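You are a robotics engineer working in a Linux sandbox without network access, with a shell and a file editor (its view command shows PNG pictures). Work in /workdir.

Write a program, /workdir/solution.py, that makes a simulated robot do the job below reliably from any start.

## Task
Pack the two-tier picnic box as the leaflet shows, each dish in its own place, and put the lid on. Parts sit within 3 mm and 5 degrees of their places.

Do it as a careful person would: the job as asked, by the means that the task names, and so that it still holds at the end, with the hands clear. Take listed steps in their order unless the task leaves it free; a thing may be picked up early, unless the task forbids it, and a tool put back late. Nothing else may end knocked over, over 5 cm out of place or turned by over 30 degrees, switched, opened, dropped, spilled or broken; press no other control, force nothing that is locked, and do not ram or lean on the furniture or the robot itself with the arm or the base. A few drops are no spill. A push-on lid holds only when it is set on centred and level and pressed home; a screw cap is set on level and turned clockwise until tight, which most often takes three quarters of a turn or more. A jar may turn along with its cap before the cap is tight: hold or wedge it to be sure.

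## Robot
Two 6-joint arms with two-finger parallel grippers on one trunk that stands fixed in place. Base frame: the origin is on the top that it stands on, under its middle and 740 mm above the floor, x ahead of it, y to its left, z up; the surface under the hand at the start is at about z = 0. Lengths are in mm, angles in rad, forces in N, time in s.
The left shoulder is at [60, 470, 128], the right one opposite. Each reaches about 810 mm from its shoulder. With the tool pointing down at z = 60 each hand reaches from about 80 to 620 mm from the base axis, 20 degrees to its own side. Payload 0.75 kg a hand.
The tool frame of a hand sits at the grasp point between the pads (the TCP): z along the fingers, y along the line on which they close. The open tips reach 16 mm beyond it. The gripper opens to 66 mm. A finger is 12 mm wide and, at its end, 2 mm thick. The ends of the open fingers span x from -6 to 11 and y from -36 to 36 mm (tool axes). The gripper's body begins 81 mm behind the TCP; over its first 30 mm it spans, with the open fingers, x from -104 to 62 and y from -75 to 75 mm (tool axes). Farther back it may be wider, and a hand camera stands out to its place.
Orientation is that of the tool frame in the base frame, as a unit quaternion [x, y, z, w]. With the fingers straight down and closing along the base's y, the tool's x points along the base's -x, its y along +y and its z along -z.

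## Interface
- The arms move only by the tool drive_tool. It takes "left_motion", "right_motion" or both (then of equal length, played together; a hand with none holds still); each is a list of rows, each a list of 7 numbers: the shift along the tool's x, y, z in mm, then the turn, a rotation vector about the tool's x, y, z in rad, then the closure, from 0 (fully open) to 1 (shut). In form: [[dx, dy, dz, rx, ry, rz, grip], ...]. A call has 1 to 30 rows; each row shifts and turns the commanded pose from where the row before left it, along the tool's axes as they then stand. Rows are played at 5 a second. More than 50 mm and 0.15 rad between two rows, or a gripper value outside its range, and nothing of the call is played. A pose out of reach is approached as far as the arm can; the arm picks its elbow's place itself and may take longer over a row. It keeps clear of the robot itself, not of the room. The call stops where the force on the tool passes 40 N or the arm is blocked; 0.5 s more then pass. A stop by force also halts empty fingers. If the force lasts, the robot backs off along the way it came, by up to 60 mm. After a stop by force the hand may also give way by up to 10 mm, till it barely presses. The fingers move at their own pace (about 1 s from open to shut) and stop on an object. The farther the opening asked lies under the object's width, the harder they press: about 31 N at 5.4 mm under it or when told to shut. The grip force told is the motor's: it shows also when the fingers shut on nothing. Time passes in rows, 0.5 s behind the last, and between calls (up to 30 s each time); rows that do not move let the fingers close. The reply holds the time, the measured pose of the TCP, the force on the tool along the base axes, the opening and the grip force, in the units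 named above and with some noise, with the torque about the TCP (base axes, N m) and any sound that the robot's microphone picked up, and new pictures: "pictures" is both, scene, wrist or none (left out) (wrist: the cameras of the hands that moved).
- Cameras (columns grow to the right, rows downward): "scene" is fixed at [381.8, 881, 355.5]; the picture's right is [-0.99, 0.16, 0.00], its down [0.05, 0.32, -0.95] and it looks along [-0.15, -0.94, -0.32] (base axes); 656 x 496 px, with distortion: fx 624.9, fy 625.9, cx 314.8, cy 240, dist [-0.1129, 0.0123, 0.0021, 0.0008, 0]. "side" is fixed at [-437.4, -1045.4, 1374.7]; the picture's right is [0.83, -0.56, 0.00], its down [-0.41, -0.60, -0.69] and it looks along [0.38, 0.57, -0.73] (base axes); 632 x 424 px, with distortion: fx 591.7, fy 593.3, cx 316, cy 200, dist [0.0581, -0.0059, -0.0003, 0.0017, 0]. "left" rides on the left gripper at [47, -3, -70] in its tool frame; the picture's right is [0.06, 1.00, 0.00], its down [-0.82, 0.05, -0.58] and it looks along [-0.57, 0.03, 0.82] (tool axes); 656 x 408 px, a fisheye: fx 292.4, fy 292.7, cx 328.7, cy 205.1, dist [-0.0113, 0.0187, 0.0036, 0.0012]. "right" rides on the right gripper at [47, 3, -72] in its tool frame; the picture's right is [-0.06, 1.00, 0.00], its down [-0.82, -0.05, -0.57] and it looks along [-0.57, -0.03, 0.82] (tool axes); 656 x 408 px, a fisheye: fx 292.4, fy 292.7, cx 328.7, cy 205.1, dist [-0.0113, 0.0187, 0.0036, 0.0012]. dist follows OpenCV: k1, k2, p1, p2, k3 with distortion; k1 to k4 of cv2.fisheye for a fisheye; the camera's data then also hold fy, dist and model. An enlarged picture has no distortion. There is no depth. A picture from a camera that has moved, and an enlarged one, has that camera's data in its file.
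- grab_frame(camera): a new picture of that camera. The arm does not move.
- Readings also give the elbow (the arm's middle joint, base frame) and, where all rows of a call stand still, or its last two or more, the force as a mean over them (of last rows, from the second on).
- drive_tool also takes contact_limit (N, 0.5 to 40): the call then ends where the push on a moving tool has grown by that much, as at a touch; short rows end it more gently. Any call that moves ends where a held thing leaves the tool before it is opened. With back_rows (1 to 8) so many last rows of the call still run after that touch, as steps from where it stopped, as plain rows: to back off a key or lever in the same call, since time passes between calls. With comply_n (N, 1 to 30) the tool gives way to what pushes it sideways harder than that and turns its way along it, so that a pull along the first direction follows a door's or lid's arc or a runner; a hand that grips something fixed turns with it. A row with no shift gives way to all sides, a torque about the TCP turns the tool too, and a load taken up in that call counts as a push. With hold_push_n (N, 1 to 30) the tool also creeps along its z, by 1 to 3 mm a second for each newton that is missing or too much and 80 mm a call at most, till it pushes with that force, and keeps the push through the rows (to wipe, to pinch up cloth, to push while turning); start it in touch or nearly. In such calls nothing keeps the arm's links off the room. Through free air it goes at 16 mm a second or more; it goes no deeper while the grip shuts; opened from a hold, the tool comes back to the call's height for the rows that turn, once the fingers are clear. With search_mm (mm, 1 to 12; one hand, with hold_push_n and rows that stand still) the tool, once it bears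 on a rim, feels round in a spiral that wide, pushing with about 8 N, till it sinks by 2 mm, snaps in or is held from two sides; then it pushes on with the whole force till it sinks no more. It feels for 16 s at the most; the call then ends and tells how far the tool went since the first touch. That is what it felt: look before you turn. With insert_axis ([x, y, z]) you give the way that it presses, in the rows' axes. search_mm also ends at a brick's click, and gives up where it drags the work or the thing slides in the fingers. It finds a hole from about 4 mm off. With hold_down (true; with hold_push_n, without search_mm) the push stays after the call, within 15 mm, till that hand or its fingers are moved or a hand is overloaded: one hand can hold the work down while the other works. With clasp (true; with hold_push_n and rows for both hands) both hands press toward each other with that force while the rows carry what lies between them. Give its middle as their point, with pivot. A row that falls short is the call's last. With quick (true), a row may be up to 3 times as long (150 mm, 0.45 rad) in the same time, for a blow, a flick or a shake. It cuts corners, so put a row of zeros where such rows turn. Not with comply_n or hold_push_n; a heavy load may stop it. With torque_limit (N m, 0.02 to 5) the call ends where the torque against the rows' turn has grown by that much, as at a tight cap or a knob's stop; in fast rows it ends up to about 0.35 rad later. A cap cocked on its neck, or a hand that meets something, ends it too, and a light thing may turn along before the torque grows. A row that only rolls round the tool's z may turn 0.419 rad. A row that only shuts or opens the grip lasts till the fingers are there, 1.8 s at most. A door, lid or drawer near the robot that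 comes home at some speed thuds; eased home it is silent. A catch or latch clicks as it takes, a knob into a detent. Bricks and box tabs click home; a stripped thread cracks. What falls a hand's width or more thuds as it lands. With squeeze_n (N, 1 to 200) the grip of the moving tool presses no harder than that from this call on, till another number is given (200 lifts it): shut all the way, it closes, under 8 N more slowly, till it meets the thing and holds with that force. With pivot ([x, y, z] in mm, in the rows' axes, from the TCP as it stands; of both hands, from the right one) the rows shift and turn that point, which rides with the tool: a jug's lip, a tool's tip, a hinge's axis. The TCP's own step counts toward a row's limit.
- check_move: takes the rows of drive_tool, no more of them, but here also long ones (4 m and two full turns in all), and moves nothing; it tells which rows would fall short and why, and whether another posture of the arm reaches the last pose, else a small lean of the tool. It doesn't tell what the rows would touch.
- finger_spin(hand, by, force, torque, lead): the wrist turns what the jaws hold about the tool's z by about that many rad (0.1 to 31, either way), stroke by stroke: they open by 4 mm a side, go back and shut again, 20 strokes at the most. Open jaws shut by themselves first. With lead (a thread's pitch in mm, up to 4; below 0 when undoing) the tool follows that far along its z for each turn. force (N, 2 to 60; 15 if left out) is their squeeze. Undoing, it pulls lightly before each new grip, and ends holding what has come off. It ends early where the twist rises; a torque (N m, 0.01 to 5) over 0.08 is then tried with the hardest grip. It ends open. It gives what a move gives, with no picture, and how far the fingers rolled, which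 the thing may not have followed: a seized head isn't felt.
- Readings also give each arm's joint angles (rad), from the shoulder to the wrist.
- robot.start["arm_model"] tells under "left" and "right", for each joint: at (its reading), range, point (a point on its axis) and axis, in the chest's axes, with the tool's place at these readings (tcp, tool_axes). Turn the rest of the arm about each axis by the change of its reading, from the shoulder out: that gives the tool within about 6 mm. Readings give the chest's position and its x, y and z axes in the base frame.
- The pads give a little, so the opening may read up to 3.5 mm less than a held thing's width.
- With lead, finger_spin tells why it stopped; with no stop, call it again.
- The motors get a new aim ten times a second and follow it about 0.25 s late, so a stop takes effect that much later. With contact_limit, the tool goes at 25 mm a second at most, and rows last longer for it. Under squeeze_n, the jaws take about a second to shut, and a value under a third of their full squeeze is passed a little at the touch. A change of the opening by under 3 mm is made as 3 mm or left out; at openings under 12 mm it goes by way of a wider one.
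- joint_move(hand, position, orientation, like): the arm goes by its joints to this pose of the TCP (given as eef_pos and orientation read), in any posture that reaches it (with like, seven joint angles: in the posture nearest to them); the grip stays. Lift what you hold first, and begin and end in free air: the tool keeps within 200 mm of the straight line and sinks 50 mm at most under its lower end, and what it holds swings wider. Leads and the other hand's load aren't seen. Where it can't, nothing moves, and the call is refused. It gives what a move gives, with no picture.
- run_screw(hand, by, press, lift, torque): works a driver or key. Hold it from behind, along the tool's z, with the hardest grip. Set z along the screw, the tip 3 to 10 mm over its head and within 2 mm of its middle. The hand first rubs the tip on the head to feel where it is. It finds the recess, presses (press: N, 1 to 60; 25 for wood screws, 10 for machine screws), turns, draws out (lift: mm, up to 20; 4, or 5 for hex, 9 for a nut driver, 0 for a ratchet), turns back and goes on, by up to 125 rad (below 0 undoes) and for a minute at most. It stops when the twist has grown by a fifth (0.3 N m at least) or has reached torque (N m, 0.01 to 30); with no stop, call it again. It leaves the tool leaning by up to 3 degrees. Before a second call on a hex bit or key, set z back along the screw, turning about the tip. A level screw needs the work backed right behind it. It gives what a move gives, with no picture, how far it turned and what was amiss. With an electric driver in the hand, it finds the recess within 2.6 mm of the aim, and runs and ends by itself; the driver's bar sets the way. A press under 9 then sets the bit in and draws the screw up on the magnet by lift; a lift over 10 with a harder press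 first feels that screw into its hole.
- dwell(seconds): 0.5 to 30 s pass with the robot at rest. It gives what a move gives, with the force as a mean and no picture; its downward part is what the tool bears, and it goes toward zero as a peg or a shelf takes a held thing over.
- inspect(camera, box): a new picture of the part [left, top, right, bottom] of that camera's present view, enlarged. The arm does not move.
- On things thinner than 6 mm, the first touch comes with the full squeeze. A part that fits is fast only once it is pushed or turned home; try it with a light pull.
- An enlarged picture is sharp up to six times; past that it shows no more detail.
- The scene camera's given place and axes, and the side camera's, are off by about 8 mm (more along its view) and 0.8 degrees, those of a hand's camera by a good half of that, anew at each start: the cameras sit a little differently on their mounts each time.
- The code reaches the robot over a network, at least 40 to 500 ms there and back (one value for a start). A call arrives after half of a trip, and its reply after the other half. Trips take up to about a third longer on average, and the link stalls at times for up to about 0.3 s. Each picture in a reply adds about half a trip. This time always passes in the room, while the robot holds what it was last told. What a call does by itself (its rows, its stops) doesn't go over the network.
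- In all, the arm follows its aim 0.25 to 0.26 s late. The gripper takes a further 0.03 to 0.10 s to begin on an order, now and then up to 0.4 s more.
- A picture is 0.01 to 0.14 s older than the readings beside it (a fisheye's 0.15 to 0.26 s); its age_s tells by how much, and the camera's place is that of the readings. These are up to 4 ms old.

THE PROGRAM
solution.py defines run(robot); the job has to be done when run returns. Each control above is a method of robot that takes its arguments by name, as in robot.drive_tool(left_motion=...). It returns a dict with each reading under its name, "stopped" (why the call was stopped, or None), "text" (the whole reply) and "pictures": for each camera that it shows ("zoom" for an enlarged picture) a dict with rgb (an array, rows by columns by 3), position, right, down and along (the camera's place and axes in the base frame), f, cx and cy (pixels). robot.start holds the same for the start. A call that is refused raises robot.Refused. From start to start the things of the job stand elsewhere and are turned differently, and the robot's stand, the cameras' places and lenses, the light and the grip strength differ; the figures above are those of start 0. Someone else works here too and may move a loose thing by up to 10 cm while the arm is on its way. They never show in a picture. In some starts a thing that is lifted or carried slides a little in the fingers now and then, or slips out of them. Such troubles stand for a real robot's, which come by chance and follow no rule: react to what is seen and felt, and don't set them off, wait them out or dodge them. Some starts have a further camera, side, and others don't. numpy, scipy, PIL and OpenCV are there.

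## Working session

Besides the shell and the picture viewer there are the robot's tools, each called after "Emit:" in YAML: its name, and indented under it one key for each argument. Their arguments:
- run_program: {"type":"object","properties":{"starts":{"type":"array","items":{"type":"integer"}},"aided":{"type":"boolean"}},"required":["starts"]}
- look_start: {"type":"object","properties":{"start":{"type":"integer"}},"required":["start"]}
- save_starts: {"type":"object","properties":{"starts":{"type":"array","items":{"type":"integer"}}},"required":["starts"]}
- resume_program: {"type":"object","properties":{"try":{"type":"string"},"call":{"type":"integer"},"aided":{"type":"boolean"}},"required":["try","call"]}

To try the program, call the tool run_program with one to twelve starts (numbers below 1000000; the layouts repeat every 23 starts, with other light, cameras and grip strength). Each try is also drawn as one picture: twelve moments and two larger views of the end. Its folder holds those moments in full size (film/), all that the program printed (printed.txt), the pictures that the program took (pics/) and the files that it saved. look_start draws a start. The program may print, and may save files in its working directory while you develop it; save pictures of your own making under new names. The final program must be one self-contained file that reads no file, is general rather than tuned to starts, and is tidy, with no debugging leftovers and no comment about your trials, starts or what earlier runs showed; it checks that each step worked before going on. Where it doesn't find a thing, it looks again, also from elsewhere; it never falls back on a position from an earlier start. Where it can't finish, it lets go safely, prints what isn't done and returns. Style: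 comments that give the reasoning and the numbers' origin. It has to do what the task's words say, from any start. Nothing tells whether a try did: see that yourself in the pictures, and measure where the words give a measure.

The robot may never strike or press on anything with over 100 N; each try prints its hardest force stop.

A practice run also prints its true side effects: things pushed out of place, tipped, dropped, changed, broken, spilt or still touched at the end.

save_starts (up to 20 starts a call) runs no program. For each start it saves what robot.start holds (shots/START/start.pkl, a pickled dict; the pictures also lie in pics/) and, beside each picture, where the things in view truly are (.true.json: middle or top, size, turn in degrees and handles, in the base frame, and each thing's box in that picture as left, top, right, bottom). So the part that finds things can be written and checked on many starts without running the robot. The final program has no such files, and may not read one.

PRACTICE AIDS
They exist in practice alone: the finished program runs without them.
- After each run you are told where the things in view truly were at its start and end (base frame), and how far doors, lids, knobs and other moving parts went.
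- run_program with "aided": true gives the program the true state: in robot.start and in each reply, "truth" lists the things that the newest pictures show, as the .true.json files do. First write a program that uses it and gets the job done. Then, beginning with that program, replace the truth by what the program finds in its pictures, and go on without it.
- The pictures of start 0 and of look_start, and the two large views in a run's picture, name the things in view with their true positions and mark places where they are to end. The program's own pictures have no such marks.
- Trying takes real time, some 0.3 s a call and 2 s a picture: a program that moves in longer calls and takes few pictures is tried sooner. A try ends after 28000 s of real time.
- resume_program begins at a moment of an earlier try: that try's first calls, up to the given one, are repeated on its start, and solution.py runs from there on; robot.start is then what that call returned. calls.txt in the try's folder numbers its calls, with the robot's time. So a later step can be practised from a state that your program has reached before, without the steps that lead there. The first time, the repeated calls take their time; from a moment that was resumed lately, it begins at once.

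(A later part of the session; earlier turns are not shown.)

```bash
cd /workdir && cat src/10_geom* src/20_view* src/30_arm*
```

```text
from contextlib import suppress
from copy import copy
from dataclasses import dataclass
from itertools import product

import cv2
import numpy as np
from scipy.ndimage import map_coordinates
from scipy.optimize import least_squares
from scipy.spatial.transform import Rotation

DEG = np.pi / 180


class Trouble(Exception):
    """A step did not come out as intended; the message says how."""


# ---------------------------------------------------------------------------
# Poses are 4 x 4 matrices; lengths are in mm, angles in rad.
# ---------------------------------------------------------------------------

def pose(position=(0, 0, 0), turn=(0, 0, 0)):
    """The pose with this origin and this rotation vector."""
    T = np.eye(4)
    T[:3, :3] = cv2.Rodrigues(np.asarray(turn, float))[0]
    T[:3, 3] = position
    return T


def shift(x=0, y=0, z=0):
    return pose((x, y, z))


def spin(yaw):
    return pose(turn=(0, 0, yaw))


def flat(x, y, z, yaw):
    return pose((x, y, z), (0, 0, yaw))


def inv(T):
    return np.linalg.inv(T)


def apply(T, points):
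    return np.asarray(points, float) @ T[:3, :3].T + T[:3, 3]


def twist(T):
    """Origin and rotation vector of a pose as six numbers."""
    return np.r_[T[:3, 3], Rotation.from_matrix(T[:3, :3]).as_rotvec()]


def yaw_of(T):
    return np.arctan2(T[1, 0], T[0, 0])


def levelled(T, z):
    return flat(T[0, 3], T[1, 3], z, yaw_of(T))


def raised(T, z):
    """T, lifted to the height z if it lies lower."""
    return shift(z=max(z - T[2, 3], 0)) @ T


def apart(A, B):
    """The distance between two poses as seen from above."""
    return np.linalg.norm(A[:2, 3] - B[:2, 3])


def wrap(angle, period=2 * np.pi):
    return (angle + period / 2) % period - period / 2


def unit(v):
    return v / (np.linalg.norm(v, axis=-1, keepdims=True) + 1e-12)


def between(A, B, share):
    """The pose that lies this share of the straight way from A to B."""
    step = twist(inv(A) @ B) * share
    return A @ pose(step[:3], step[3:])


def hand(yaw, lean=0.0, cant=0.0):
    """A tool that points down, its camera looking along the heading yaw.

    lean swings the fingertips forward about the line on which they close;
    cant swings them to the left of the heading.
    """
    return (spin(yaw) @ pose(turn=(0, np.pi, 0)) @ pose(turn=(0, -lean, 0))
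            @ pose(turn=(-cant, 0, 0)))


# ---------------------------------------------------------------------------
# Pictures
# ---------------------------------------------------------------------------

def stated_pose(picture):
    """A camera's pose as the robot states it, from the motors' readings."""
    axes = np.array([picture["right"], picture["down"], picture["along"]], float).T
    u, _, vt = np.linalg.svd(axes)
    T = shift(*picture["position"])
    T[:3, :3] = u @ vt
    return T


class View:
    """One picture of a hand camera, with the camera's calibrated pose."""

    def __init__(self, picture, camera_pose, gains):
        # What was blown out to white has to stay white under the gains.
        balanced = np.minimum(picture["rgb"] * gains, 255 * gains.min())
        self.rgb = cv2.GaussianBlur(balanced.astype(np.float32), (0, 0), 0.7)
        self.pose = camera_pose
        self.cues = {}
        self.focal = np.array([picture["f"], picture.get("fy", picture["f"])])
        self.centre = np.array([picture["cx"], picture["cy"]])
        self.fisheye = picture["dist"][:4] if picture.get("model") == "fisheye" else None
        self.grain = np.sqrt(self.focal[0] / 292)   # an enlarged picture shows a model's faults more plainly
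        self.blind = np.zeros(self.rgb.shape[:2], np.uint8)
        if self.fisheye is not None:
            # The lens lights a circle as wide as the picture.
            rows, cols = np.indices(self.blind.shape)
            self.blind[np.hypot(cols - self.centre[0], rows - self.centre[1]) > 312] = 1

    def cue(self, function):
        """An image computed from the picture's colours, kept for further use."""
        if function not in self.cues:
            self.cues[function] = function(*np.moveaxis(self.rgb, -1, 0))
        return self.cues[function]

    def _bend(self, theta):
        return 1 + sum(k * theta ** (2 * i + 2) for i, k in enumerate(self.fisheye))

    def pixels(self, points):
        """Where points of the base frame show in the picture."""
        c = (np.asarray(points, float) - self.pose[:3, 3]) @ self.pose[:3, :3]
        if self.fisheye is None:
            scale = 1 / np.maximum(c[..., 2], 1e-3)
        else:
            r = np.hypot(c[..., 0], c[..., 1]) + 1e-9
            theta = np.arctan2(r, c[..., 2])
            scale = theta * self._bend(np.minimum(theta, 1.3)) / r
        return self.centre + self.focal * c[..., :2] * scale[..., None]

    def sample(self, image, pixels):
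        return map_coordinates(image, [pixels[..., 1], pixels[..., 0]], order=1, mode="nearest")

    def sees(self, pixels):
        """Which of these pixels lie in the picture and are not covered."""
        h, w = self.blind.shape
        u, v = np.rint(pixels[..., 0]).astype(int), np.rint(pixels[..., 1]).astype(int)
        inside = (u >= 2) & (u < w - 2) & (v >= 2) & (v < h - 2)
        return inside & (self.blind[np.clip(v, 0, h - 1), np.clip(u, 0, w - 1)] == 0)

    def cover(self, points, margin=4):
        """Mark what a convex body with these corners hides, plus a margin in pixels."""
        # The fisheye bends straight lines, so points along all chords are drawn.
        share = np.linspace(0, 1, 7)[:, None, None, None]
        chords = (points[:, None] * share + points[None] * (1 - share)).reshape(-1, 3)
        chords = chords[(chords - self.pose[:3, 3]) @ self.pose[:3, 2] > 3]
        if len(chords) > 2:
            hull = cv2.convexHull(np.clip(self.pixels(chords), -3000, 3000).astype(np.int32))
            cv2.fillConvexPoly(self.blind, hull, 1)
            cv2.polylines(self.blind, [hull], True, 1, 2 * margin + 1)

    def uncovered(self):
        """The same view with nothing marked as hidden."""
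        view = copy(self)
        view.blind = np.zeros_like(self.blind)
        return view

    def grey_gains(self):
        """Gains that take out the colour cast, judged by what is nearly grey, as the table is.

        They also bring the table's brightness into the range for which the cues are made.
        """
        colours = self.rgb[self.blind == 0]
        low, high = colours.min(1), colours.max(1)
        greys = colours[(low > 0.2 * colours.max()) & (low > 0.7 * high) & (high < 0.96 * colours.max())]
        level = np.median(greys)
        return np.median(greys.mean(1, keepdims=True) / greys, 0) * np.clip(level, 155, 210) / level

# ---------------------------------------------------------------------------
# Arms
# ---------------------------------------------------------------------------

JOINTS = [0, 1, 3, 4, 5, 6]     # the third of the seven listed joints is rigid
# The two links add up to 606 mm; the robot calls the arm stretched near 602.
REACH = 594.0
WRIST_TO_TCP = 199.7
PICTURE_SIZE = (656, 408)

# A finger is a wedge. Per cross-section, measured in the other hand's pictures:
# z, least x, greatest x and thickness, in the tool's frame.
FINGER_SECTIONS = np.array([(16, -1.5, 9.5, 2), (-36, -22, 21, 25.5), (-47, -28, 29, 28), (-60, -26, 26, 28)])
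FINGER = np.array([(x, y, z) for z, *xs, thick in FINGER_SECTIONS for x in xs for y in (0, thick)])
# The fingers' rail and the gripper's body with its cameras, as blocks in the tool's frame.
HAND_BLOCKS = [np.array([(x, y, z) for x in xs for y in (-half, half) for z in zs])
               for xs, half, zs in (((-25, 25), 80, (-70, -110)), ((-115, 62), 25, (-76, -200)))]
NEAR_TCP = np.array([(-15, 0, 10), (15, 0, 10)])
PAD_X = 3.5     # the pads' middle lies this far toward the camera from the TCP


def fingers(opening):
    """The corners of both fingers in the tool's frame."""
    return [(FINGER + (0, opening / 2, 0)) * (1, side, 1) for side in (-1, 1)]


class Arm:
    """One arm: its true pose, and moves that make up for the joints' friction."""

    def __init__(self, robot, side):
        self.robot, self.side = robot, side
        self.sign = 1 if side == "left" else -1
        model = robot.start["arm_model"][side]
        chest = np.array([0, 0, round(robot.start["chest position"][2])])
        self.zero = np.array(model["at"])[JOINTS]
        self.limits = np.array(model["range"])[JOINTS]
        self.points = np.array(model["point"])[JOINTS] + chest
        self.axes = unit(np.array(model["axis"])[JOINTS])
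        self.tool_at_zero = shift(*(model["tcp"] + chest))
        self.tool_at_zero[:3, :3] = Rotation.from_matrix(np.array(model["tool_axes"]).T).as_matrix()
        self.shoulder = self.points[1]
        # What calibration finds: true minus read joint angles, and how the
        # camera truly sits against its stated place.
        self.offsets = np.zeros(6)
        self.mount = np.eye(4)
        self.gains = np.ones(3)
        self.closure = 0.0
        self.held = None                # the pose of what it holds, in the tool's frame
        self.direction = np.zeros(6)    # which way each joint moved last
        self.drift = np.zeros(6)        # the part of its lag that lag() does not foresee
        self.take_in(robot.start)
        self.command = self.read
        self.last_view = self.view_of(robot.start["pictures"][side])

    # -- kinematics ---------------------------------------------------------

    def forward(self, q):
        """The tool's pose at the joint angles q, and its Jacobian."""
        T, axes, points = np.eye(4), [], []
        for axis, point, angle in zip(self.axes, self.points, q - self.zero):
            axes.append(T[:3, :3] @ axis)
            points.append(apply(T, point))
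            joint = pose(turn=axis * angle)
            joint[:3, 3] = point - joint[:3, :3] @ point
            T = T @ joint
        T = T @ self.tool_at_zero
        axes = np.array(axes)
        return T, np.vstack([np.cross(axes, T[:3, 3] - np.array(points)).T, axes.T])

    def inverse(self, T, q):
        """The joint angles nearest to q that give the pose T."""
        for _ in range(40):
            now, jacobian = self.forward(q)
            error = np.r_[T[:3, 3] - now[:3, 3], twist(T @ inv(now))[3:]]
            if np.abs(error[:3]).max() < 0.01 and np.abs(error[3:]).max() < 5e-5:
                return q
            step = np.linalg.solve(jacobian, error)
            q = q + step * min(1, 0.3 / np.abs(step).max())
        raise Trouble(f"the {self.side} arm cannot reach {T[:3, 3].round()}")

    def stretch(self, T):
        """Shoulder-to-wrist distance with the tool at T."""
        return np.linalg.norm(apply(T, (0, 0, -WRIST_TO_TCP)) - self.shoulder)

    def roll(self, T):
        """About how far the wrist is rolled from its middle with the tool at T."""
        out = apply(T, (0, 0, -WRIST_TO_TCP)) - self.shoulder
        return wrap(np.arctan2(T[1, 1], T[0, 1]) - np.pi / 2 - np.arctan2(out[1], out[0]))

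    def joints_for(self, T):
        """The joint angles for the pose T in the arm's usual posture, or None if there are none."""
        if self.stretch(T) > REACH:
            return None
        try:
            q = wrap(self.inverse(T, self.zero))
        except Trouble:
            return None
        return q if np.all((q > self.limits[:, 0] + 0.15) & (q < self.limits[:, 1] - 0.15)) else None

    def within_reach(self, T):
        """T, with the tool tilted toward the shoulder as far as the arm needs to get there."""
        axis = unit(np.cross(T[:3, 3] - self.shoulder, (0, 0, 1)))
        for angle in np.arange(0, 60, 2) * DEG:
            tilted = T.copy()
            tilted[:3, :3] = pose(turn=axis * angle)[:3, :3] @ T[:3, :3]
            if self.stretch(tilted) < REACH - 2:
                break
        return tilted

    def take_in(self, reply):
        self.reply = reply
        self.read = shift(*reply[self.side + "_eef_pos"])
        self.read[:3, :3] = Rotation.from_quat(reply[self.side + "_orientation"]).as_matrix()
        # The pose is stated more finely than the joint angles are.
        self.q = self.inverse(self.read, np.array(reply[self.side + "_joint angles"])[JOINTS])
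        self.width = reply[self.side + "_gripper_width"]

    @property
    def tool(self):
        """Where the tool truly is."""
        return self.forward(self.q + self.offsets)[0]

    def true_camera(self, q, stated, offsets, mount):
        return self.forward(q + offsets)[0] @ inv(self.forward(q)[0]) @ stated @ mount

    # -- moving -------------------------------------------------------------

    def lag(self, q, direction):
        """How far each joint's command lies from where the joint comes to rest.

        Measured on moves through free air: a joint sticks within a band about
        its command, which at the shoulder grows with the arm's lever.
        """
        wrist = apply(self.forward(q)[0], (0, 0, -WRIST_TO_TCP))
        lever = np.linalg.norm((wrist - self.shoulder)[:2])
        middle = np.array([0, -0.048 * lever, -10, 0, 0, 0])
        band = np.array([2, 0.042 * lever, 7, 2.5, 2.5, 2.5])
        return (middle + direction * band) / 1000

    def ask(self, name, **arguments):
        try:
            return getattr(self.robot, name)(**arguments)
        except self.robot.Refused as refusal:
            raise Trouble(f"{name} was refused: {refusal}") from refusal

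    def call(self, name, **arguments):
        self.take_in(self.ask(name, **arguments))
        return self.reply

    def meets_body(self, T):
        """Whether the robot, to keep the hand off its own body, would halt it on its way down to T."""
        command = self.forward(self.joints_for(T) - self.offsets)[0]
        above, beyond = shift(z=80) @ command, shift(x=-4, z=-4) @ command      # with a margin toward the mast
        rows = [[*twist(inv(A) @ B).tolist(), self.closure] for A, B in ((self.command, above), (above, beyond))]
        return "robot's body" in self.ask("check_move", **{self.side + "_motion": rows})["text"]

    def synchronise(self, T):
        """Go to T by the joints: this sets the commanded pose, to which rows add up."""
        self.call("joint_move", hand=self.side, position=T[:3, 3].tolist(),
                  orientation=Rotation.from_matrix(T[:3, :3]).as_quat().tolist())
        self.command = T

    def play(self, commands, rest=0, **options):
        """Drive through these commanded poses, one row each where the limits allow."""
        rows = []
        for target in commands:
            step = twist(inv(self.command) @ target)
            count = int(max(np.linalg.norm(step[:3]) / 49, np.linalg.norm(step[3:]) / 0.147)) + 1
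            start = self.command
            for i in range(count):
                end = between(start, target, (i + 1) / count)
                rows.append([*twist(inv(self.command) @ end).tolist(), self.closure])
                self.command = end
        rows += [[0.0] * 6 + [self.closure]] * rest
        for first in range(0, len(rows), 30):
            reply = self.call("drive_tool", **{self.side + "_motion": rows[first:first + 30]}, **options)
            if reply["stopped"] or "short by" in reply["text"]:
                if "commanded pose is now the measured one" in (reply["stopped"] or ""):
                    self.command = self.read
                else:
                    self.synchronise(self.read)
                self.direction[:] = 0
                raise Trouble(f"the {self.side} arm was stopped: {reply['stopped'] or 'out of reach'}")

    def move(self, *goals, pace=25.0, rest=1, free=True, start=None, **options):
        """Move the true tool along straight lines through the goals, pace mm a row.

        With free=False the tool may bear on something, so what it falls short
        by is not taken for friction.
        """
        here = self.tool if start is None else start
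        path = []
        for goal in goals:
            step = twist(inv(here) @ goal)
            count = int(max(np.linalg.norm(step[:3]), 250 * np.linalg.norm(step[3:])) / pace) + 1
            path += [between(here, goal, (i + 1) / count) for i in range(count)]
            here = goal
        q = self.q if start is None else self.inverse(start, self.q + self.offsets) - self.offsets
        turned_at, direction, commands = q.copy(), self.direction.copy(), []
        for T in path:
            q = self.inverse(T, q + self.offsets) - self.offsets
            if np.any(q < self.limits[:, 0] + 0.05) or np.any(q > self.limits[:, 1] - 0.05):
                raise Trouble(f"a joint of the {self.side} arm would meet its limit")
            # A joint is sent across its band only for more than about half a millimetre.
            moved = np.abs(q - turned_at) > 0.0012
            direction[moved] = np.sign(q - turned_at)[moved]
            turned_at[moved] = q[moved]
            commands.append(self.forward(q + self.lag(q, direction) + self.drift)[0])
        self.direction = direction
        self.play(commands, rest, **options)
        if free:
            # The aim scatters by about a millimetre, so one move's miss counts only in part.
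            self.drift += 0.4 * (self.inverse(self.command, q) - self.q - self.lag(self.q, direction) - self.drift)

    def travel(self, goal, height, pace=40.0):
        """Go up to the height, across, and down to the goal."""
        start, end = (self.within_reach(raised(T, height)) for T in (self.tool, goal))
        postures = [self.joints_for(T) for T in (start, end)]
        if any(q is None for q in postures):
            raise Trouble(f"the {self.side} arm has no way to {goal[:3, 3].round()}")
        # Halfway the hand is turned as the joints would have it, so that the
        # wrist rolls round the side on which it can.
        halfway = self.forward(np.mean(postures, 0))[0]
        halfway[:3, 3] = (start[:3, 3] + end[:3, 3]) / 2
        # The arm trails its command and would cut the corners without a rest.
        self.move(start, start, self.within_reach(halfway), end, end, goal, pace=pace, rest=2)

    def miss(self, goal, points=NEAR_TCP):
        """How far these points of the tool are off at most, sideways and in height."""
        error = apply(goal, points) - apply(self.tool, points)
        return np.hypot(error[:, 0], error[:, 1]).max(), np.abs(error[:, 2]).max()

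    def settle(self, goal, side, height, points=NEAR_TCP):
        """Correct the tool's pose until the readings put it that near to the goal."""
        for _ in range(6):
            if np.all(np.array(self.miss(goal, points)) < (side, height)):
                break
            self.move(goal)
        else: note("      unsettled", np.round(self.miss(goal, points), 1).tolist())  #D

    def grip(self, opening, force=None):
        """Set the fingers to an opening in mm; 0 shuts them with this force."""
        self.closure = float(np.clip(1 - opening / 66, 0, 1))
        self.play([], rest=4, **({} if force is None else {"squeeze_n": force}))

    def holds(self, kind):
        """Whether the fingers, told to shut, rest on something as wide as this thing."""
        # The pads give by up to 2 mm, and soft food by a quarter of its width.
        return self.closure == 1 and 0.75 * kind.width - 2 < self.width < kind.width + 3

    def still_holds(self, kind):
        self.grip(0)    # if the thing has gone, the fingers now shut
        return self.holds(kind)

    def hide_in(self, view):
        """Mark what this hand covers in the other hand's view."""
        for part in fingers(self.width) + HAND_BLOCKS:
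            view.cover(apply(self.tool, part))

    def look(self):
        picture = self.ask("grab_frame", camera=self.side)["pictures"][self.side]
        self.last_view = self.view_of(picture)
        return self.last_view

    def look_closely(self, points):
        """An enlarged picture of the part of the view in which these points lie."""
        # The camera rides with the tool, so the last wide picture tells where they will show.
        pixels = self.last_view.pixels(apply(self.last_view.tool @ inv(self.tool), points))
        low, high = np.maximum(pixels.min(0) - 8, 0), np.minimum(pixels.max(0) + 8, PICTURE_SIZE)
        reply = self.ask("inspect", camera=self.side, box=[int(edge) for edge in (*low, *high)])
        return self.view_of(reply["pictures"]["zoom"])

    def view_of(self, picture):
        stated = stated_pose(picture)
        view = View(picture, self.true_camera(self.q, stated, self.offsets, self.mount), self.gains)
        view.q, view.stated, view.tool = self.q, stated, self.tool
        for finger in fingers(self.width):
            view.cover(apply(self.tool, finger), 7)
        return view
```

```bash
cd /workdir && cat src/40_fit* src/50_things*
```

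```text
# ---------------------------------------------------------------------------
# Fitting a thing's edges to pictures
# ---------------------------------------------------------------------------

class Edges:
    """Points on a thing's edges, in its own frame.

    along is each edge's direction, and upward points across it to the side on
    which the cue (a function of the colours) is the higher, by at least step.
    """

    def __init__(self, points, along, upward, cue, step):
        self.points = np.array(points, float).reshape(-1, 3)
        self.along = np.broadcast_to(along, self.points.shape)
        self.upward = np.broadcast_to(upward, self.points.shape)
        self.cue, self.step = cue, step

    def find(self, view, T, reach):
        """Seek the edges within reach pixels of where they would show with the thing at T.

        Returns the pixels found, the edges' normals in the picture, and for each
        point whether it is in view and whether an edge was found for it.
        """
        expected = view.pixels(apply(T, self.points))
        tangent = unit(view.pixels(apply(T, self.points + 0.1 * self.along)) - expected)
        normal = tangent[:, ::-1] * (1, -1)
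        uphill = view.pixels(apply(T, self.points + 0.1 * self.upward)) - expected
        normal *= np.sign(np.sum(uphill * normal, 1))[:, None]
        offsets = np.arange(-reach - 1.5, reach + 1.51, 0.5)
        across = expected[:, None] + offsets[None, :, None] * normal[:, None]
        profile = view.sample(view.cue(self.cue), across)
        rise = profile[:, 4:] - profile[:, :-4]
        offsets = offsets[2:-2]
        # Of two edges that are alike, the nearer is the likelier.
        best = np.argmax((rise * (1 - 0.4 * (offsets / reach) ** 2))[:, 1:-1], 1) + 1
        each = np.arange(len(best))
        for _ in range(2):
            best = np.clip(best + np.argmax(rise[each[:, None], best[:, None] + (-1, 0, 1)], 1) - 1,
                           1, len(offsets) - 2)
        before, peak, after = (rise[each, best + k] for k in (-1, 0, 1))
        vertex = 0.5 * (before - after) / np.minimum(before - 2 * peak + after, -1e-6)
        found = expected + (offsets[best] + 0.5 * np.clip(vertex, -1, 1))[:, None] * normal
        in_view = view.sees(expected)
        return found, normal, in_view, in_view & view.sees(found) & (peak > self.step)


def rectangle(length, width, z, cue, step, inward=1):
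    """A level rectangle with points 4 mm apart, which leave out its corners."""
    points, along, upward = [], [], []
    for axis, size, other in ((0, length, width), (1, width, length)):
        for side in (-1, 1):
            for place in np.arange(-size / 2 + 3, size / 2 - 2.9, 4):
                points.append(np.eye(3)[axis] * place + np.eye(3)[1 - axis] * side * other / 2 + (0, 0, z))
                along.append(np.eye(3)[axis])
                upward.append(-np.eye(3)[1 - axis] * side * inward)
    return Edges(points, along, upward, cue, step)


def arc(radius, z, centre, angles):
    """Points on a level circle, its direction there, and the way to its middle."""
    out = np.stack([np.cos(angles), np.sin(angles), 0 * angles], 1)
    return out * radius + (*centre, z), np.cross((0, 0, 1), out), -out


def circle(radius, z, cue, step, centre=(0, 0), count=48):
    return Edges(*arc(radius, z, centre, np.linspace(0, 2 * np.pi, count, endpoint=False)), cue, step)


def line(start, end, upward, cue, step, spacing=3):
    count = int(np.linalg.norm(np.subtract(end, start)) / spacing) + 1
    return Edges(np.linspace(start, end, count), unit(np.subtract(end, start)), upward, cue, step)


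def slab(eye, size, bottom, cue, step):
    """The outline of a block: the edges between a face that shows and one that does not."""
    half = np.array(size) / 2
    middle = np.array([0, 0, bottom + half[2]])
    edges = []
    for axis, a, b in ((0, 1, 2), (1, 2, 0), (2, 0, 1)):
        for side_a in (-1, 1):
            for side_b in (-1, 1):
                if (side_a * (eye - middle)[a] > half[a]) != (side_b * (eye - middle)[b] > half[b]):
                    out = side_a * np.eye(3)[a] + side_b * np.eye(3)[b]
                    run = np.eye(3)[axis] * (half[axis] - 1)
                    # Short edges get their points closer together, so that they count.
                    edges.append(line(middle + out * half - run, middle + out * half + run, -out,
                                      cue, step, np.clip(half[axis] / 10, 1, 4)))
    return edges


@dataclass
class Fit:
    pose: np.ndarray
    count: int          # edge points that agree with the pose
    share: float        # of those in view
    covariance: np.ndarray  # of the pose, along and about the thing's axes


BLOOM = 0.3     # pixels by which blur makes bright parts look larger
# How far a guess may be off, along and about a thing's own axes.
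ON_A_LEVEL = (20, 20, 0.4, 1e-3, 1e-3, 0.3)
ANYHOW = (20, 20, 20, 0.3, 0.3, 0.3)


def fit(views, model, guess, doubt, slack=5.0):
    """Refine a thing's pose until its edges lie on those in the pictures.

    model(eye) lists the edges as seen from a point of the thing's frame. They
    are sought within slack mm at first, and then ever more narrowly.
    """
    T, doubt = guess, np.r_[doubt, BLOOM]     # how much bloom there truly is, is a seventh unknown
    sizes = [0.01] * 3 + [1e-4] * 3
    nudges = [pose(d[:3], d[3:]) for d in np.diag(sizes)]
    for narrowing in (1, 0.65, 0.4, 0.25, 0.15, 0.1):
        sets = []
        for view in views:
            eye = apply(inv(T), view.pose[:3, 3])
            for edges in model(eye):
                pixels_per_mm = view.focal[0] / np.linalg.norm(edges.points - eye, axis=1).mean()
                reach = max(slack * narrowing * pixels_per_mm, 2.5 * view.grain)
                each = np.ones(len(edges.points))
                sets.append((view, edges.points, *edges.find(view, T, reach), each * reach, each * view.grain))
        in_view, usable, reach, grain = (np.concatenate([s[k] for s in sets]) for k in (4, 5, 6, 7))

        def misses(T):
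            return np.concatenate([np.sum((found - view.pixels(apply(T, points))) * normal, 1)
                                   for view, points, found, normal, *_ in sets]) + BLOOM

        miss = misses(T)
        slopes = np.stack([(miss - misses(T @ nudge)) / size for nudge, size in zip(nudges, sizes)]
                          + [np.ones(len(miss))], 1)
        so_far, step = np.r_[twist(inv(guess) @ T), 0], np.zeros(7)
        for divisor in (1, 2, 3, 3):
            scale = np.maximum(reach / divisor, 1.5 * grain)
            weight = usable / (1 + ((miss - slopes @ step) / scale) ** 2) ** 2 / grain ** 2
            normal_matrix = slopes.T @ (slopes * weight[:, None]) + np.diag(doubt ** -2)
            step = np.linalg.solve(normal_matrix, slopes.T @ (weight * miss) - so_far / doubt ** 2)
        T = T @ pose(step[:3], step[3:6])
    count = int(np.sum(usable & (np.abs(miss - slopes @ step) < 0.52 * reach)))
    return Fit(T, count, count / max(in_view.sum(), 1), inv(normal_matrix)[:6, :6])


def search(view, kind, z, centre, half, count=1, step=2.0):
    """The likeliest poses of a thing that stands on the level z, best first.

    kind.pattern(mean) scores all places at once, from 0 to 1. mean(cue, points)
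    gives it the cue's mean over these points of the thing's top.
    """
    border, size = int(kind.radius / step) + 9, 2 * int(half / step) + 1
    ticks = step * (np.arange(size + 2 * border) - border - size // 2)
    x, y = np.meshgrid(centre[0] + ticks, centre[1] + ticks, indexing="ij")
    pixels = view.pixels(np.stack([x, y, np.full_like(x, z + kind.top)], -1))
    seen = view.sees(pixels)
    plans = {}

    def mean(cue, points, yaw):
        if cue not in plans:
            plans[cue] = np.float32([view.sample(view.cue(cue), pixels) * seen, seen])
        total = np.zeros((2, size, size), np.float32)
        for i, j in np.rint(points @ spin(yaw)[:2, :2].T / step).astype(int) + border:
            total += plans[cue][:, i:i + size, j:j + size]
        return np.where(total[1] > len(points) / 2, total[0] / np.maximum(total[1], 1), np.nan)

    scores = np.nan_to_num([kind.pattern(lambda cue, points: mean(cue, points, yaw)) for yaw in kind.yaws])
    score, turn = np.max(scores, 0), np.argmax(scores, 0)
    x, y = x[border:-border, border:-border], y[border:-border, border:-border]
    places = []
    while len(places) < count and score.max() > kind.least_score:
        i = np.unravel_index(score.argmax(), score.shape)
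        places.append(flat(x[i], y[i], z, kind.yaws[turn[i]]))
        score[np.hypot(x - x[i], y - y[i]) < 24] = 0
    return places


def find(view, kind, z, centre, half, count=2):
    """The fits of all such things that show near a place on the level z."""
    fits = [fit([view], kind.edges, guess, ON_A_LEVEL) for guess in search(view, kind, z, centre, half, count=count)]
    return [found for found in fits if kind.accepts(found)]


def ring(inner, outer, centre=(0, 0), count=40):
    """Points spread evenly over a ring, each a golden angle on from the last."""
    radius, angle = np.sqrt(np.linspace(inner ** 2, outer ** 2, count)), 2.39996 * np.arange(count)
    return np.stack([radius * np.cos(angle), radius * np.sin(angle)], 1) + centre


def patch(u, v, half_u, half_v, counts=(3, 3)):
    return np.array([(u + a, v + b) for a in np.linspace(-half_u, half_u, counts[0])
                     for b in np.linspace(-half_v, half_v, counts[1])])


def frame(size, outside):
    """Points round a rectangle, this far outside it."""
    return rectangle(size[0] + 2 * outside, size[1] + 2 * outside, 0, None, None).points[::4, :2]

# ---------------------------------------------------------------------------
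# Colour cues
# ---------------------------------------------------------------------------

def ramp(value, low, high):
    return np.clip((value - low) / (high - low), 0, 1)


def hue(r, g, b):
    """In degrees: red is 0, yellow 60 and green 120."""
    return np.degrees(np.arctan2(np.sqrt(3) * (g - b), 2 * r - g - b))


def saturation(r, g, b):
    high = np.maximum(np.maximum(r, g), b)
    return (high - np.minimum(np.minimum(r, g), b)) / (high + 8)


def shade(least_hue, most_hue, least_saturation):
    """A cue that is 1 on these hues and falls to 0 within 8 degrees, or as the colour pales."""
    def cue(r, g, b):
        h = hue(r, g, b)
        return (ramp(h, least_hue - 8, least_hue) * ramp(h, most_hue + 8, most_hue)
                * ramp(saturation(r, g, b), least_saturation / 2, least_saturation))
    return cue


def redness(r, g, b):
    return r - (g + b) / 2


def greenness(r, g, b):
    return g - (r + b) / 2


def goldness(r, g, b):
    return g - b


def yellowness(r, g, b):
    return (r + g) / 2 - b


def brightness(r, g, b):
    return (r + g) / 2


def darkness(r, g, b):
    return -g


def blackness(r, g, b):
    return -r


is_orange, is_gold = shade(19, 34, 0.35), shade(40, 62, 0.12)
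is_bean_green, is_green = shade(85, 105, 0.45), shade(85, 135, 0.18)


def is_red(r, g, b):
    return shade(-8, 8, 0.2)(r, g, b) * ramp(r - g, 12, 30)


def is_maroon(r, g, b):
    return shade(-15, 5, 0.28)(r, g, b) * ramp(saturation(r, g, b), 0.72, 0.6) * ramp(r, 200, 165)


def is_pale(r, g, b):
    return ramp(r, 140, 180) * ramp(np.abs(r - g), 35, 20)


# ---------------------------------------------------------------------------
# The things. Each has its origin in the middle of its underside and its length
# along x. Sizes were measured in enlarged pictures.
# ---------------------------------------------------------------------------

INNER = (186.0, 146.0)
OUTER = (196.0, 156.0)
FOOT = 6    # how deep the red tier and the lid sink into the tier below


class Kind:
    """What the program knows of a kind of thing.

    body lists upright columns that enclose it: x, y, half length, half width,
    a radius by which that rectangle is grown, and the height.
    """
    yaws = [0.0]        # turns under which it is sought
    least_score = 0.3   # of its pattern
    least_share = 0.7   # of its edge points in view that have to be found
    least_count = 15
    # How it is held: the turns that leave it the same, the width between the
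    # pads, the squeeze, the tips' depths under its top, and the tool's leans.
    turns = np.array([0, 180]) * DEG
    spots = [(0, 0)]
    squeeze = 200       # no limit
    level = 0           # the height at which it waits
    number = 1
    play = (4, 4, 4, 0.04, 0.04, 0.02)      # how far it may have shifted in the fingers
    is_round = is_cover = False

    def accepts(self, found):
        return found.share >= self.least_share and found.count >= self.least_count

    def locate(self, view, guess):
        """Its fit in a close view in which it should stand at about the guess, or None."""
        fits = [fit([view], self.edges, self.like(T, guess), ON_A_LEVEL)
                for T in search(view, self, guess[2, 3], guess[:2, 3], 20)]
        fits = [found for found in fits if self.accepts(found)]
        # Reflections can spoil its pattern; then nearly all its edges have to tell.
        found = fit([view], self.edges, guess, ON_A_LEVEL)
        if found.share > 0.8 and self.accepts(found):
            fits.append(found)
        return max(fits, key=lambda found: found.count, default=None)

    def like(self, T, other):
        """Its pose T, turned by one of its symmetries to be most like the other pose."""
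        return min((T @ spin(turn) for turn in self.turns), key=lambda S: abs(wrap(yaw_of(S) - yaw_of(other))))

    def angle_between(self, T, other):
        """The angle between two of its poses, apart from what its symmetry allows."""
        error = twist(inv(other) @ self.like(T, other))[3:]
        return np.linalg.norm(error[:2] if self.is_round else error)

    def highest_corner(self, T, goal):
        """How far it stands above its goal at most, when at T."""
        return apply(inv(goal) @ T, self.corners()[::2])[:, 2].max()

    def corners(self):
        """The corners of a block that encloses it; every second one is on its underside."""
        body = np.array(self.body, float)
        half = np.max(np.abs(body[:, :2]) + body[:, 2:4] + body[:, 4:5], 0)
        return np.array([(x, y, z) for x in (-half[0], half[0]) for y in (-half[1], half[1])
                         for z in (0, body[:, 5].max())])


class Dish(Kind):
    turns = np.arange(-180, 180, 7.5) * DEG
    is_round = True
    leans = np.arange(-10, 31, 5) * DEG
    squeeze = 4         # well under the 7 N that dent soft food
    # One picture cannot tell a squeezed dish's height from its place along the pads.
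    # Its weight draws it down, so that is the way in which it is taken to slide.
    play = (1e-3, 1, 4, 0.01, 0.03, 0.003)
    squash = (1, 1, 1)  # its size between the pads over its own size

    def held_edges(self, eye):
        edges = self.edges(eye)
        for each in edges:
            each.points *= self.squash
        return edges


class Tier(Kind):
    radius = 126
    yaws = np.arange(-180, 0, 4) * DEG
    least_share = 0.8
    width, depths, leans = 5, [34], [0]
    spots = [(0, -75.5), (0, 75.5)]     # the middles of the long walls
    is_cover = True

    def __init__(self, name, floor, top, red_inside):
        self.name, self.floor, self.top, self.red_inside = name, floor, top, red_inside
        self.body = [wall for side in (-1, 1)
                     for wall in ((side * 95.5, 0, 2.5, 78, 0, top), (0, side * 75.5, 98, 2.5, 0, top))]

    def hide_in(self, view, T):
        """Mark what those of its walls cover that the camera sees from outside."""
        eye = apply(inv(T), view.pose[:3, 3])
        for x, y, half_x, half_y, _, top in self.body:
            if eye[0] * x + eye[1] * y > x * x + y * y:
                view.cover(apply(T, list(product((x - half_x, x + half_x), (y - half_y, y + half_y), (0, top)))), 2)

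    def pattern(self, mean):
        if self.red_inside:
            return mean(is_red, frame(INNER, -4)) - mean(is_red, frame(INNER, 3))
        return mean(is_red, frame(INNER, 2.5)) - mean(is_red, frame(INNER, -5))

    def edges(self, eye):
        # The rim's inner edge always parts red from black. A black outside is lost in reflections.
        if self.red_inside:
            return [rectangle(*INNER, self.top, redness, 12)]
        # At a grazing angle a lacquered wall mirrors the table, so the eye counts as nearer to the middle.
        return ([rectangle(*np.subtract(INNER, 0.6), self.top, redness, 12, -1)]
                + slab(eye * (0.88, 0.88, 1), (*np.subtract(OUTER, 0.3), self.top - FOOT), FOOT, redness, 12))


class Cup(Dish):
    top, radius = 34, 26
    least_score, least_share, least_count = 0.12, 0.65, 26
    body = [(0, 0, 0, 0, radius, top)]
    width, depths, squash = 52, [10, 13, 16], (1, 0.97, 1)

    def __init__(self, name, filling, cue, fill=(24.3, 26)):
        self.name, self.filling, self.cue = name, filling, cue
        self.fill = fill    # the radius and the height of the filling's edge

    def pattern(self, mean):
        if self.filling is is_pale:     # as pale as the table may be, so the green cup has to tell
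            return mean(is_pale, ring(0, 20)) * np.sqrt(mean(is_green, ring(23, 27)))
        return mean(self.filling, ring(0, 22)) * (1 - mean(self.filling, ring(27, 34))) ** 2

    def edges(self, eye):
        """The filling's outline: its own edge, or the rim where that hides it."""
        edges = circle(*self.fill, self.cue, 10)
        at_rim = edges.points + (eye - edges.points) * (self.top - self.fill[1]) / (eye[2] - self.fill[1])
        hidden = np.hypot(at_rim[:, 0], at_rim[:, 1]) > 25.6
        edges.points[hidden] = circle(25.6, self.top, None, None).points[hidden]
        return [edges]


class Roll(Dish):
    name, top, radius = "sushi roll", 28, 18
    least_score, least_share = 0.06, 0.4
    body = [(0, 0, 0, 0, radius, top)]
    width, depths, squash = 36, [8, 11, 14], (1.04, 0.9, 1.04)
    level, number = 4, 4    # they wait on the tray

    def pattern(self, mean):
        rice = mean(brightness, ring(11, 15))
        white = ramp(rice, 110, 160) * ramp(mean(saturation, ring(11, 15)), 0.25, 0.15)
        filling = (ramp(mean(yellowness, ring(0, 8)) - mean(yellowness, ring(11, 15)), 0, 40)
                   * ramp(mean(is_green, ring(0, 9)), 0, 0.06))
        # From above, the thin nori is nearly lost in the glare of rice and tray, so it counts little.
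        return white * filling * ramp(1 - mean(brightness, ring(16.5, 19)) / rice, -0.15, 0.3)

    def edges(self, eye):
        return [circle(16.7, self.top, brightness, 10)]


def outline_of(profile, eye):
    """The two corners of a convex profile at which it turns away from the eye, in the profile's plane."""
    sight, to_middle = profile - eye, profile.mean(0) - eye
    angle = np.arctan2(to_middle[0] * sight[:, 1] - to_middle[1] * sight[:, 0], sight @ to_middle)
    return profile[[angle.argmin(), angle.argmax()]]


class Barrel(Dish):
    name, top, radius = "rice barrel", 31, 26
    yaws = np.arange(-90, 90, 7.5) * DEG
    least_score, least_share = 0.15, 0.5
    body = [(0, 0, 18, 8, 8, top)]
    width, depths, turns = 32, [14, 17], Kind.turns
    level, number, is_round = 4, 3, False
    band = 9.2      # half the width of the strip of nori
    axis = 15.5     # its middle's height

    def __init__(self):
        # The cross-section is a square with well-rounded corners.
        angle = np.linspace(0, 2 * np.pi, 240, endpoint=False)
        out = np.stack([np.cos(angle), np.sin(angle)], 1)
        self.profile = out / np.linalg.norm(out, 3.55, axis=1, keepdims=True) * (16.8, 16) + (0, self.axis)

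    def pattern(self, mean):
        nori = np.max([mean(brightness, patch(0, v, 7, 4)) for v in (-9, 0, 9)], 0)
        rice = np.min([mean(brightness, patch(u, v, 3.5, 4)) for u in (-17, 17) for v in (-6, 6)], 0)
        coloured = mean(saturation, patch(0, 0, 20, 9, (5, 3)))
        return ramp(1 - nori / rice, 0, 0.8) * ramp(coloured, 0.3, 0.2) * ramp(rice, 110, 160)

    def band_edges(self, eye, every=2):
        profile = self.profile[::every]
        tangent = unit(np.roll(profile, -1, 0) - np.roll(profile, 1, 0))
        outward = tangent[:, ::-1] * (1, -1)
        facing = np.sum(unit(eye[1:] - profile) * outward, 1) > 0.3
        # The nori is 0.8 mm thick, so on the eye's side it meets the rice that much lower.
        return [Edges(np.insert((profile - 0.8 * outward * (side * eye[0] > self.band))[facing], 0, side * self.band, 1),
                      np.insert(tangent[facing], 0, 0, 1), (side, 0, 0), brightness, 2 * every) for side in (-1, 1)]

    def edges(self, eye):
        edges = self.band_edges(eye, 6)
        # The nori's outline shows on the white tray, that of the rice on the black floor.
        for y, z in outline_of(self.profile, eye[1:]):
            out = np.array([0, y, z - self.axis])
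            edges.append(line((-8, y, z), (8, y, z), out, brightness, 12, 2))
            edges += [line((side * 11.5, y, z), (side * 15.5, y, z), -out, brightness, 25, 2) for side in (-1, 1)]
        return edges

    def end_grasp(self, lean):
        """The tool's pose, in the barrel's frame, that holds it by its ends, 8 mm behind the tips."""
        return shift(z=self.axis) @ hand(np.pi / 2, lean) @ shift(-PAD_X, 0, -8)


class Divider(Kind):
    top, thickness = 38, 4
    yaws = np.arange(-180, 0, 2) * DEG
    least_score, least_share = 0.25, 0.6
    width, depths, leans = thickness, [15], np.array([0, 10, 20]) * DEG
    level = 6               # in the rack
    play = (4, 1, 3, 0.01, 0.05, 0.01)
    # The first is beside the notch, and clear of the divider that crosses there.
    # The others, like the leans, are for when the robot's mast is in the way.
    spots = [(-24, 0), (-46, 0), (-68, 0)]

    def __init__(self, name, length, colour, cue):
        self.name, self.length, self.colour, self.cue = name, length, colour, cue
        self.radius = length / 2
        self.body = [(0, 0, length / 2, self.thickness / 2, 0, self.top)]

    def pattern(self, mean):
        end = self.length / 2
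        along = [mean(self.colour, patch(u, 0, half, 0, (8, 1))) for u, half in ((9 - end, 7), (0, end - 20), (end - 9, 7))]
        past = [mean(self.colour, patch(u, 0, 4, 0, (4, 1))) for u in (-end - 7, end + 7)]
        beside = [mean(self.colour, patch(0, v, end, 0, (16, 1))) for v in (-5, 5)]
        return np.prod(along, 0) * (1 - np.min(past, 0)) * (1 - 0.5 * np.max(past, 0)) * (1 - 0.8 * np.min(beside, 0))

    def edges(self, eye):
        return slab(eye, (self.length, self.thickness, self.top), 0, self.cue, 8)

    def ends(self, eye):
        return [line((x, -1, self.top), (x, 1, self.top), (-x, 0, 0), self.cue, 15, 0.5)
                for x in (-self.length / 2, self.length / 2)]

    def locate(self, view, guess):
        # The hand sees it end-on; then only the far end tells where it stands lengthwise.
        found = fit([view], self.edges, guess, (1e-3, 20, 1e-3, 1e-5, 1e-5, 0.3))
        by_end = fit([view], self.ends, found.pose, (20, 1e-3, 1e-3, 1e-5, 1e-5, 1e-5), slack=10)
        if by_end.count >= 3:
            found.pose = by_end.pose
        return found if self.accepts(found) else None


class Lid(Kind):
    name, top, radius = "lid", 18, 126
    yaws = np.arange(-180, 0, 3) * DEG
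    least_score, least_share = 0.13, 0.6
    body = [(0, 0, 98, 78, 0, top), (0, 0, 22, 5, 0, 42)]
    width, depths, leans = 10, [-5], np.arange(0, 21, 5) * DEG     # held by its handle, down to 5 mm over the plate
    is_cover = True
    flowers = [(-51, 31.2), (51, -31.2)]

    def pattern(self, mean):
        score = 1
        for centre in self.flowers:
            petals = mean(brightness, ring(8, 17, centre))
            score = (score * np.sqrt(ramp(1 - mean(brightness, ring(24, 30, centre)) / petals, 0, 0.6))
                     * np.sqrt(ramp(mean(redness, ring(0, 5, centre)) - mean(redness, ring(8, 17, centre)), 0, 60)))
        return score * ramp(mean(saturation, frame(OUTER, -10)), 0.3, 0.2)

    def edges(self, eye):
        edges = slab(eye, (*OUTER, self.top - FOOT), FOOT, blackness, 10)
        for centre, first in zip(self.flowers, (0, 180)):
            petals = [arc(8.6, self.top, centre + 12 * np.array([np.cos(angle), np.sin(angle)]),
                          angle + np.linspace(-70, 70, 7) * DEG) for angle in (first + 72 * np.arange(5)) * DEG]
            edges += [Edges(*np.concatenate(petals, 1), yellowness, 15),
                      circle(5.3, self.top, darkness, 10, centre=centre, count=16)]
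        return edges


BLACK, RED = Tier("black tier", 5, 52, True), Tier("red tier", 11, 58, False)
LONG_GOLD = Divider("long gold divider", 185, is_gold, goldness)
SHORT_GOLD = Divider("short gold divider", 145, is_gold, goldness)
GREEN = Divider("green divider", 185, is_green, greenness)
POTATO = Cup("potato salad cup", is_pale, lambda r, g, b: r - 0.8 * g)
CARROT = Cup("carrot salad cup", is_orange, lambda r, g, b: r - b)
BLACK_BEAN = Cup("black bean cup", is_maroon, darkness, (25.2, 29.6))
GREEN_BEAN = Cup("green bean cup", is_bean_green, lambda r, g, b: g - r)
ROLL, BARREL, LID = Roll(), Barrel(), Lid()
```

```bash
cd /workdir && cat src/60_* src/70_* src/90_*
```

```text
# ---------------------------------------------------------------------------
# Calibration
# ---------------------------------------------------------------------------

CAMERA_IN_TOOL = (47, 0, -72)


def aim_camera(target, heading, distance, dip, lean=0.0, cant=0.0):
    """The tool's pose that has the camera this far from the target, looking down by dip."""
    T = hand(heading, lean, cant)
    sight = np.array([np.cos(heading) * np.cos(dip), np.sin(heading) * np.cos(dip), -np.sin(dip)])
    return shift(*(np.array(target) - distance * sight - apply(T, CAMERA_IN_TOOL))) @ T


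# Heading (toward the other arm), distance, dip, lean and cant of the views. The
# turns and leans are what tells the joints' errors apart.
CALIBRATION_VIEWS = [(0, 210, 62, 0, 0), (-25, 190, 58, 5, 15), (45, 170, 60, 0, -10),
                     (90, 200, 58, 15, 0), (130, 210, 58, 0, -15), (90, 170, 70, -8, 12),
                     (60, 250, 48, 25, 0), (30, 190, 72, -10, 10)]
# How far off the joints' zeros (rad) and the camera's mount (mm, rad) tend to be:
# the 2 to 6 degrees by which the tool is misread come from the wrist.
CALIBRATION_DOUBT = np.array([0.02, 0.01, 0.01, 0.05, 0.05, 0.05, 4, 4, 7, 0.008, 0.008, 0.008])


def solve_calibration(arms, sightings):
    """Fit the arms' errors so that all sightings (arm, view, fit) show the tier in one place.

    Returns that place, each arm's errors, and by how many standard deviations each sighting disagrees.
    """
    # Edges are found to about 0.3 pixels; 0.2 mm and 0.5 mrad stay unexplained in any case.
    floor = np.diag([0.2] * 3 + [5e-4] * 3) ** 2
    weights = [np.linalg.cholesky(inv(0.3 ** 2 * f.covariance + floor)).T for _, _, f in sightings]
    in_camera = [inv(view.pose) @ f.pose for _, view, f in sightings]

    def unpack(x):
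        errors = x[3:].reshape(len(arms), -1) * CALIBRATION_DOUBT
        return flat(x[0], x[1], 0, x[2]), {arm: (e[:6], pose(e[6:9], e[9:])) for arm, e in zip(arms, errors)}

    def misses(x):
        tier, errors = unpack(x)
        return np.concatenate([x[3:]] + [
            weight @ twist(inv(arm.true_camera(view.q, view.stated, *errors[arm]) @ seen) @ tier)
            for (arm, view, _), weight, seen in zip(sightings, weights, in_camera)])

    first = sightings[0][2].pose
    solution = least_squares(misses, np.r_[first[:2, 3], yaw_of(first), np.zeros(12 * len(arms))],
                             x_scale="jac", max_nfev=30)
    return *unpack(solution.x), np.sqrt(np.mean(solution.fun[12 * len(arms):].reshape(-1, 6) ** 2, 1))


def sight_tier(arm, tier):
    """Picture the empty black tier, at about this pose, from several sides; returns the sightings."""
    sightings, centre = [], tier[:2, 3]
    for heading, distance, dip, lean, cant in CALIBRATION_VIEWS:
        T = aim_camera((*centre, BLACK.top), -arm.sign * heading * DEG, distance, dip * DEG,
                       lean * DEG, -arm.sign * cant * DEG)
        if arm.joints_for(T) is None:
            continue
        with suppress(Trouble):
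            arm.move(T, rest=2)
            view = arm.look()
            found = max((fit([view], BLACK.edges, BLACK.like(guess, tier), ANYHOW, slack=15)
                         for guess in search(view, BLACK, 0, centre, 140) + [tier]), key=lambda found: found.count)
            if found.count > 70 and found.share > 0.85:
                sightings.append((arm, view, found))
                tier = levelled(found.pose, 0)
                # Until it is calibrated, a camera misplaces things by up to 40 mm.
                if np.linalg.norm(tier[:2, 3] - centre) > 50:
                    centre = tier[:2, 3]
    return sightings

# ---------------------------------------------------------------------------
# Choosing a grasp
# ---------------------------------------------------------------------------

# The robot's mast and the arms' feet, as columns in the base frame.
FOOT_PLATE = 115    # the radius of the plate on which an arm stands, a finger's breadth over the table
ROBOT_BODY = [(0, 0, 0, 0, 58, 45)] + [
    (60, side * 470, 0, 0, radius, top) for side in (-1, 1) for radius, top in ((FOOT_PLATE, 32), (75, 190))]
# The leaflet stands this far behind the box's middle and leans back by this much.
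LEAFLET_BEHIND, LEAFLET_LEAN, LEAFLET_HALF_WIDTH = 150, 25 * DEG, 260


def hand_points(opening):
    """Points that outline the fingers and the gripper's body, in the tool's frame."""
    heights = np.r_[np.arange(16, -30, -2.5), np.arange(-30, -61, -6)]
    low, high, thick = (np.interp(-heights, -FINGER_SECTIONS[:, 0], FINGER_SECTIONS[:, k]) for k in (1, 2, 3))
    finger = [np.stack([x, side * (opening / 2 + y), heights], 1)
              for side in (-1, 1) for x in (low, (low + high) / 2, high) for y in (0 * thick, thick)]
    rail = [(x, y, -70) for x in (-25, 25) for y in np.linspace(-80, 80, 9)]
    body = [(x, y, z) for y in (-25, 0, 25)
            for x, z in ((45, -200), (50, -155), (62, -110), (62, -70), (-104, -81), (-125, -105), (-125, -155))]
    return np.vstack([*finger, rail, body])


def gaps_to(points, T, body):
    """How far these points are from the columns of a body that stands at T."""
    x, y, z = np.moveaxis(apply(inv(T), points), -1, 0)
    gaps = []
    for cx, cy, half_x, half_y, radius, top in body:
        dx, dy, dz = np.abs(x - cx) - half_x, np.abs(y - cy) - half_y, z - top
        beside = np.hypot(np.maximum(dx, 0), np.maximum(dy, 0)) + np.minimum(np.maximum(dx, dy), 0) - radius
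        gaps.append(np.hypot(np.maximum(beside, 0), np.maximum(dz, 0)) + np.minimum(np.maximum(beside, dz), 0))
    return np.min(gaps, 0)


@dataclass
class Site:
    """Where a thing is taken from or put, and what stands round it as (kind, pose)."""
    pose: np.ndarray
    around: list
    lift: float         # how far the thing has to rise there to be clear of all that
    leaflet_x: float

    def clearances(self, tools, opening):
        """For each pose of the tool, the least gap to anything but the thing itself, and whether it will do.

        All obstacles are upright, so the way straight down to there is no tighter.
        """
        points = np.array([apply(T, hand_points(opening)) for T in tools])
        leaflet = ((self.leaflet_x - points[..., 0]) * np.cos(LEAFLET_LEAN) + points[..., 2] * np.sin(LEAFLET_LEAN)
                   - 10)    # its place is known no better than this
        gaps = [np.maximum(leaflet, np.abs(points[..., 1]) - LEAFLET_HALF_WIDTH),
                gaps_to(points, np.eye(4), ROBOT_BODY)]
        near = [(kind, gaps_to(points, T, kind.body)) for kind, T in self.around
                if apart(T, self.pose) < kind.radius + 200]
        # If need be, a finger wedges in beside a dish and pushes that aside by a centimetre.
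        firm = gaps + [gap + 10 * isinstance(kind, Dish) for kind, gap in near]
        return np.min(gaps + [gap for _, gap in near], (0, 2)), np.min(firm, (0, 2)) > -1

    def best_turn(self, arm, kind, grasp, wanted):
        """The cost, the thing's pose and the gap for the best way round to hold it here.

        wanted is the gap that counts as comfortable.
        """
        poses = [self.pose @ spin(turn) for turn in kind.turns]
        poses = [T for T in poses if abs(arm.roll(T @ grasp)) < 2.6
                 and arm.stretch(shift(z=self.lift) @ T @ grasp) < REACH - 4]
        if not poses:
            return np.inf, None, None
        tools = [T @ grasp for T in poses]
        gaps, will_do = self.clearances(tools, kind.width)
        # A tight gap costs most; then a wrist rolled far, and an arm folded tight or stretched.
        costs = [12 * np.exp(-3 * gap / wanted) + (arm.roll(T) / 1.5) ** 2
                 + (max(260 - arm.stretch(T), 0) / 70) ** 2 + (max(arm.stretch(T) - 560, 0) / 30) ** 2
                 for T, gap in zip(tools, gaps)]
        for i in np.argsort(costs):
            if will_do[i] and arm.joints_for(tools[i]) is not None:
                return costs[i], poses[i], gaps[i]
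        return np.inf, None, None


@dataclass
class Plan:
    cost: float
    grasp: np.ndarray       # the tool's pose in the thing's frame
    start: np.ndarray       # the thing's poses, turned so that the grasp suits them
    goal: np.ndarray
    openings: list          # of the fingers there
    lifts: list             # how far the thing has to rise there to be clear
    is_nudge: bool = False  # a dish that is nearly in its place is not lifted out


def plan_carry(arm, kind, start, goal):
    """The grasp that leaves the fingers most room at both sites."""
    plans = []
    for spot in kind.spots:
        for lean in kind.leans:
            for depth in kind.depths:
                # The pads' middle line meets the spot halfway down the part that they hold.
                tips = shift(spot[0] + np.tan(lean) * abs(depth) / 2, spot[1], kind.top - depth)
                grasp = tips @ hand(0, lean) @ shift(-PAD_X, 0, -FINGER_SECTIONS[0, 0])
                costs, poses, gaps = zip(goal.best_turn(arm, kind, grasp, 6), start.best_turn(arm, kind, grasp, 12))
                if np.isfinite(sum(costs)):
                    # The fingers open by half of the room that they have.
                    openings = [kind.width + np.clip(gap, 4 if gap > -1 else 0, 18) for gap in gaps[::-1]]
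                    # An upright, deep grasp near the thing's middle holds it best.
                    cost = sum(costs) + (lean / 0.35) ** 2 + 0.2 * (max(kind.depths) - depth) + 0.04 * abs(spot[0])
                    plans.append(Plan(cost, grasp, *poses[::-1], openings, [start.lift, goal.lift]))
                    plans[-1].dbg = (spot[0], round(lean / DEG), depth, np.round(gaps, 1))  #D
    for plan in sorted(plans, key=lambda plan: plan.cost):
        if not arm.meets_body(plan.start @ plan.grasp):
            return plan
    raise Trouble(f"the {arm.side} arm has no grasp that takes it to its place")


# The leaflet's steps: each tier's contents and what then covers them. A thing has its
# x, y and turn in its tier's frame, in which x runs to the robot's right and y away from it.
LEAFLET = [([(LONG_GOLD, 0, 0, 0), (SHORT_GOLD, 0, 0, 90), (POTATO, -47.5, 37.5, 0), (CARROT, 47.5, 37.5, 0),
             (BLACK_BEAN, -47.5, -37.5, 0), (GREEN_BEAN, 47.5, -37.5, 0)], RED),
           ([(GREEN, 0, 0, 0), (BARREL, 58, -37.5, 90), (BARREL, 0, -37.5, 90), (BARREL, -58, -37.5, 90),
             (ROLL, 66, 37.5, 0), (ROLL, 22, 37.5, 0), (ROLL, -22, 37.5, 0), (ROLL, -66, 37.5, 0)], LID)]


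def run(robot):
    packer = Packer(robot)
    packer.start0 = robot.start; PACKER[:] = [packer]  #D
    try:
        packer.calibrate()
        packer.take_stock()
        save_state(packer, "ready")  #D
        for contents, cover in LEAFLET:
            for kind, x, y, turn in contents:
                packer.pack(kind, flat(x, y, packer.tier.floor, turn * DEG))
            packer.check_dishes()
            packer.pack(cover, shift(z=packer.tier.top - FOOT))
        print("The box is packed and its lid is on.")
    except Trouble as trouble:
        print(f"Not done: {trouble}. Still to pack: {', '.join(kind.name for kind in packer.to_pack)}.")
    for arm in packer.arms:
        with suppress(Trouble):
            packer.park(arm)
```

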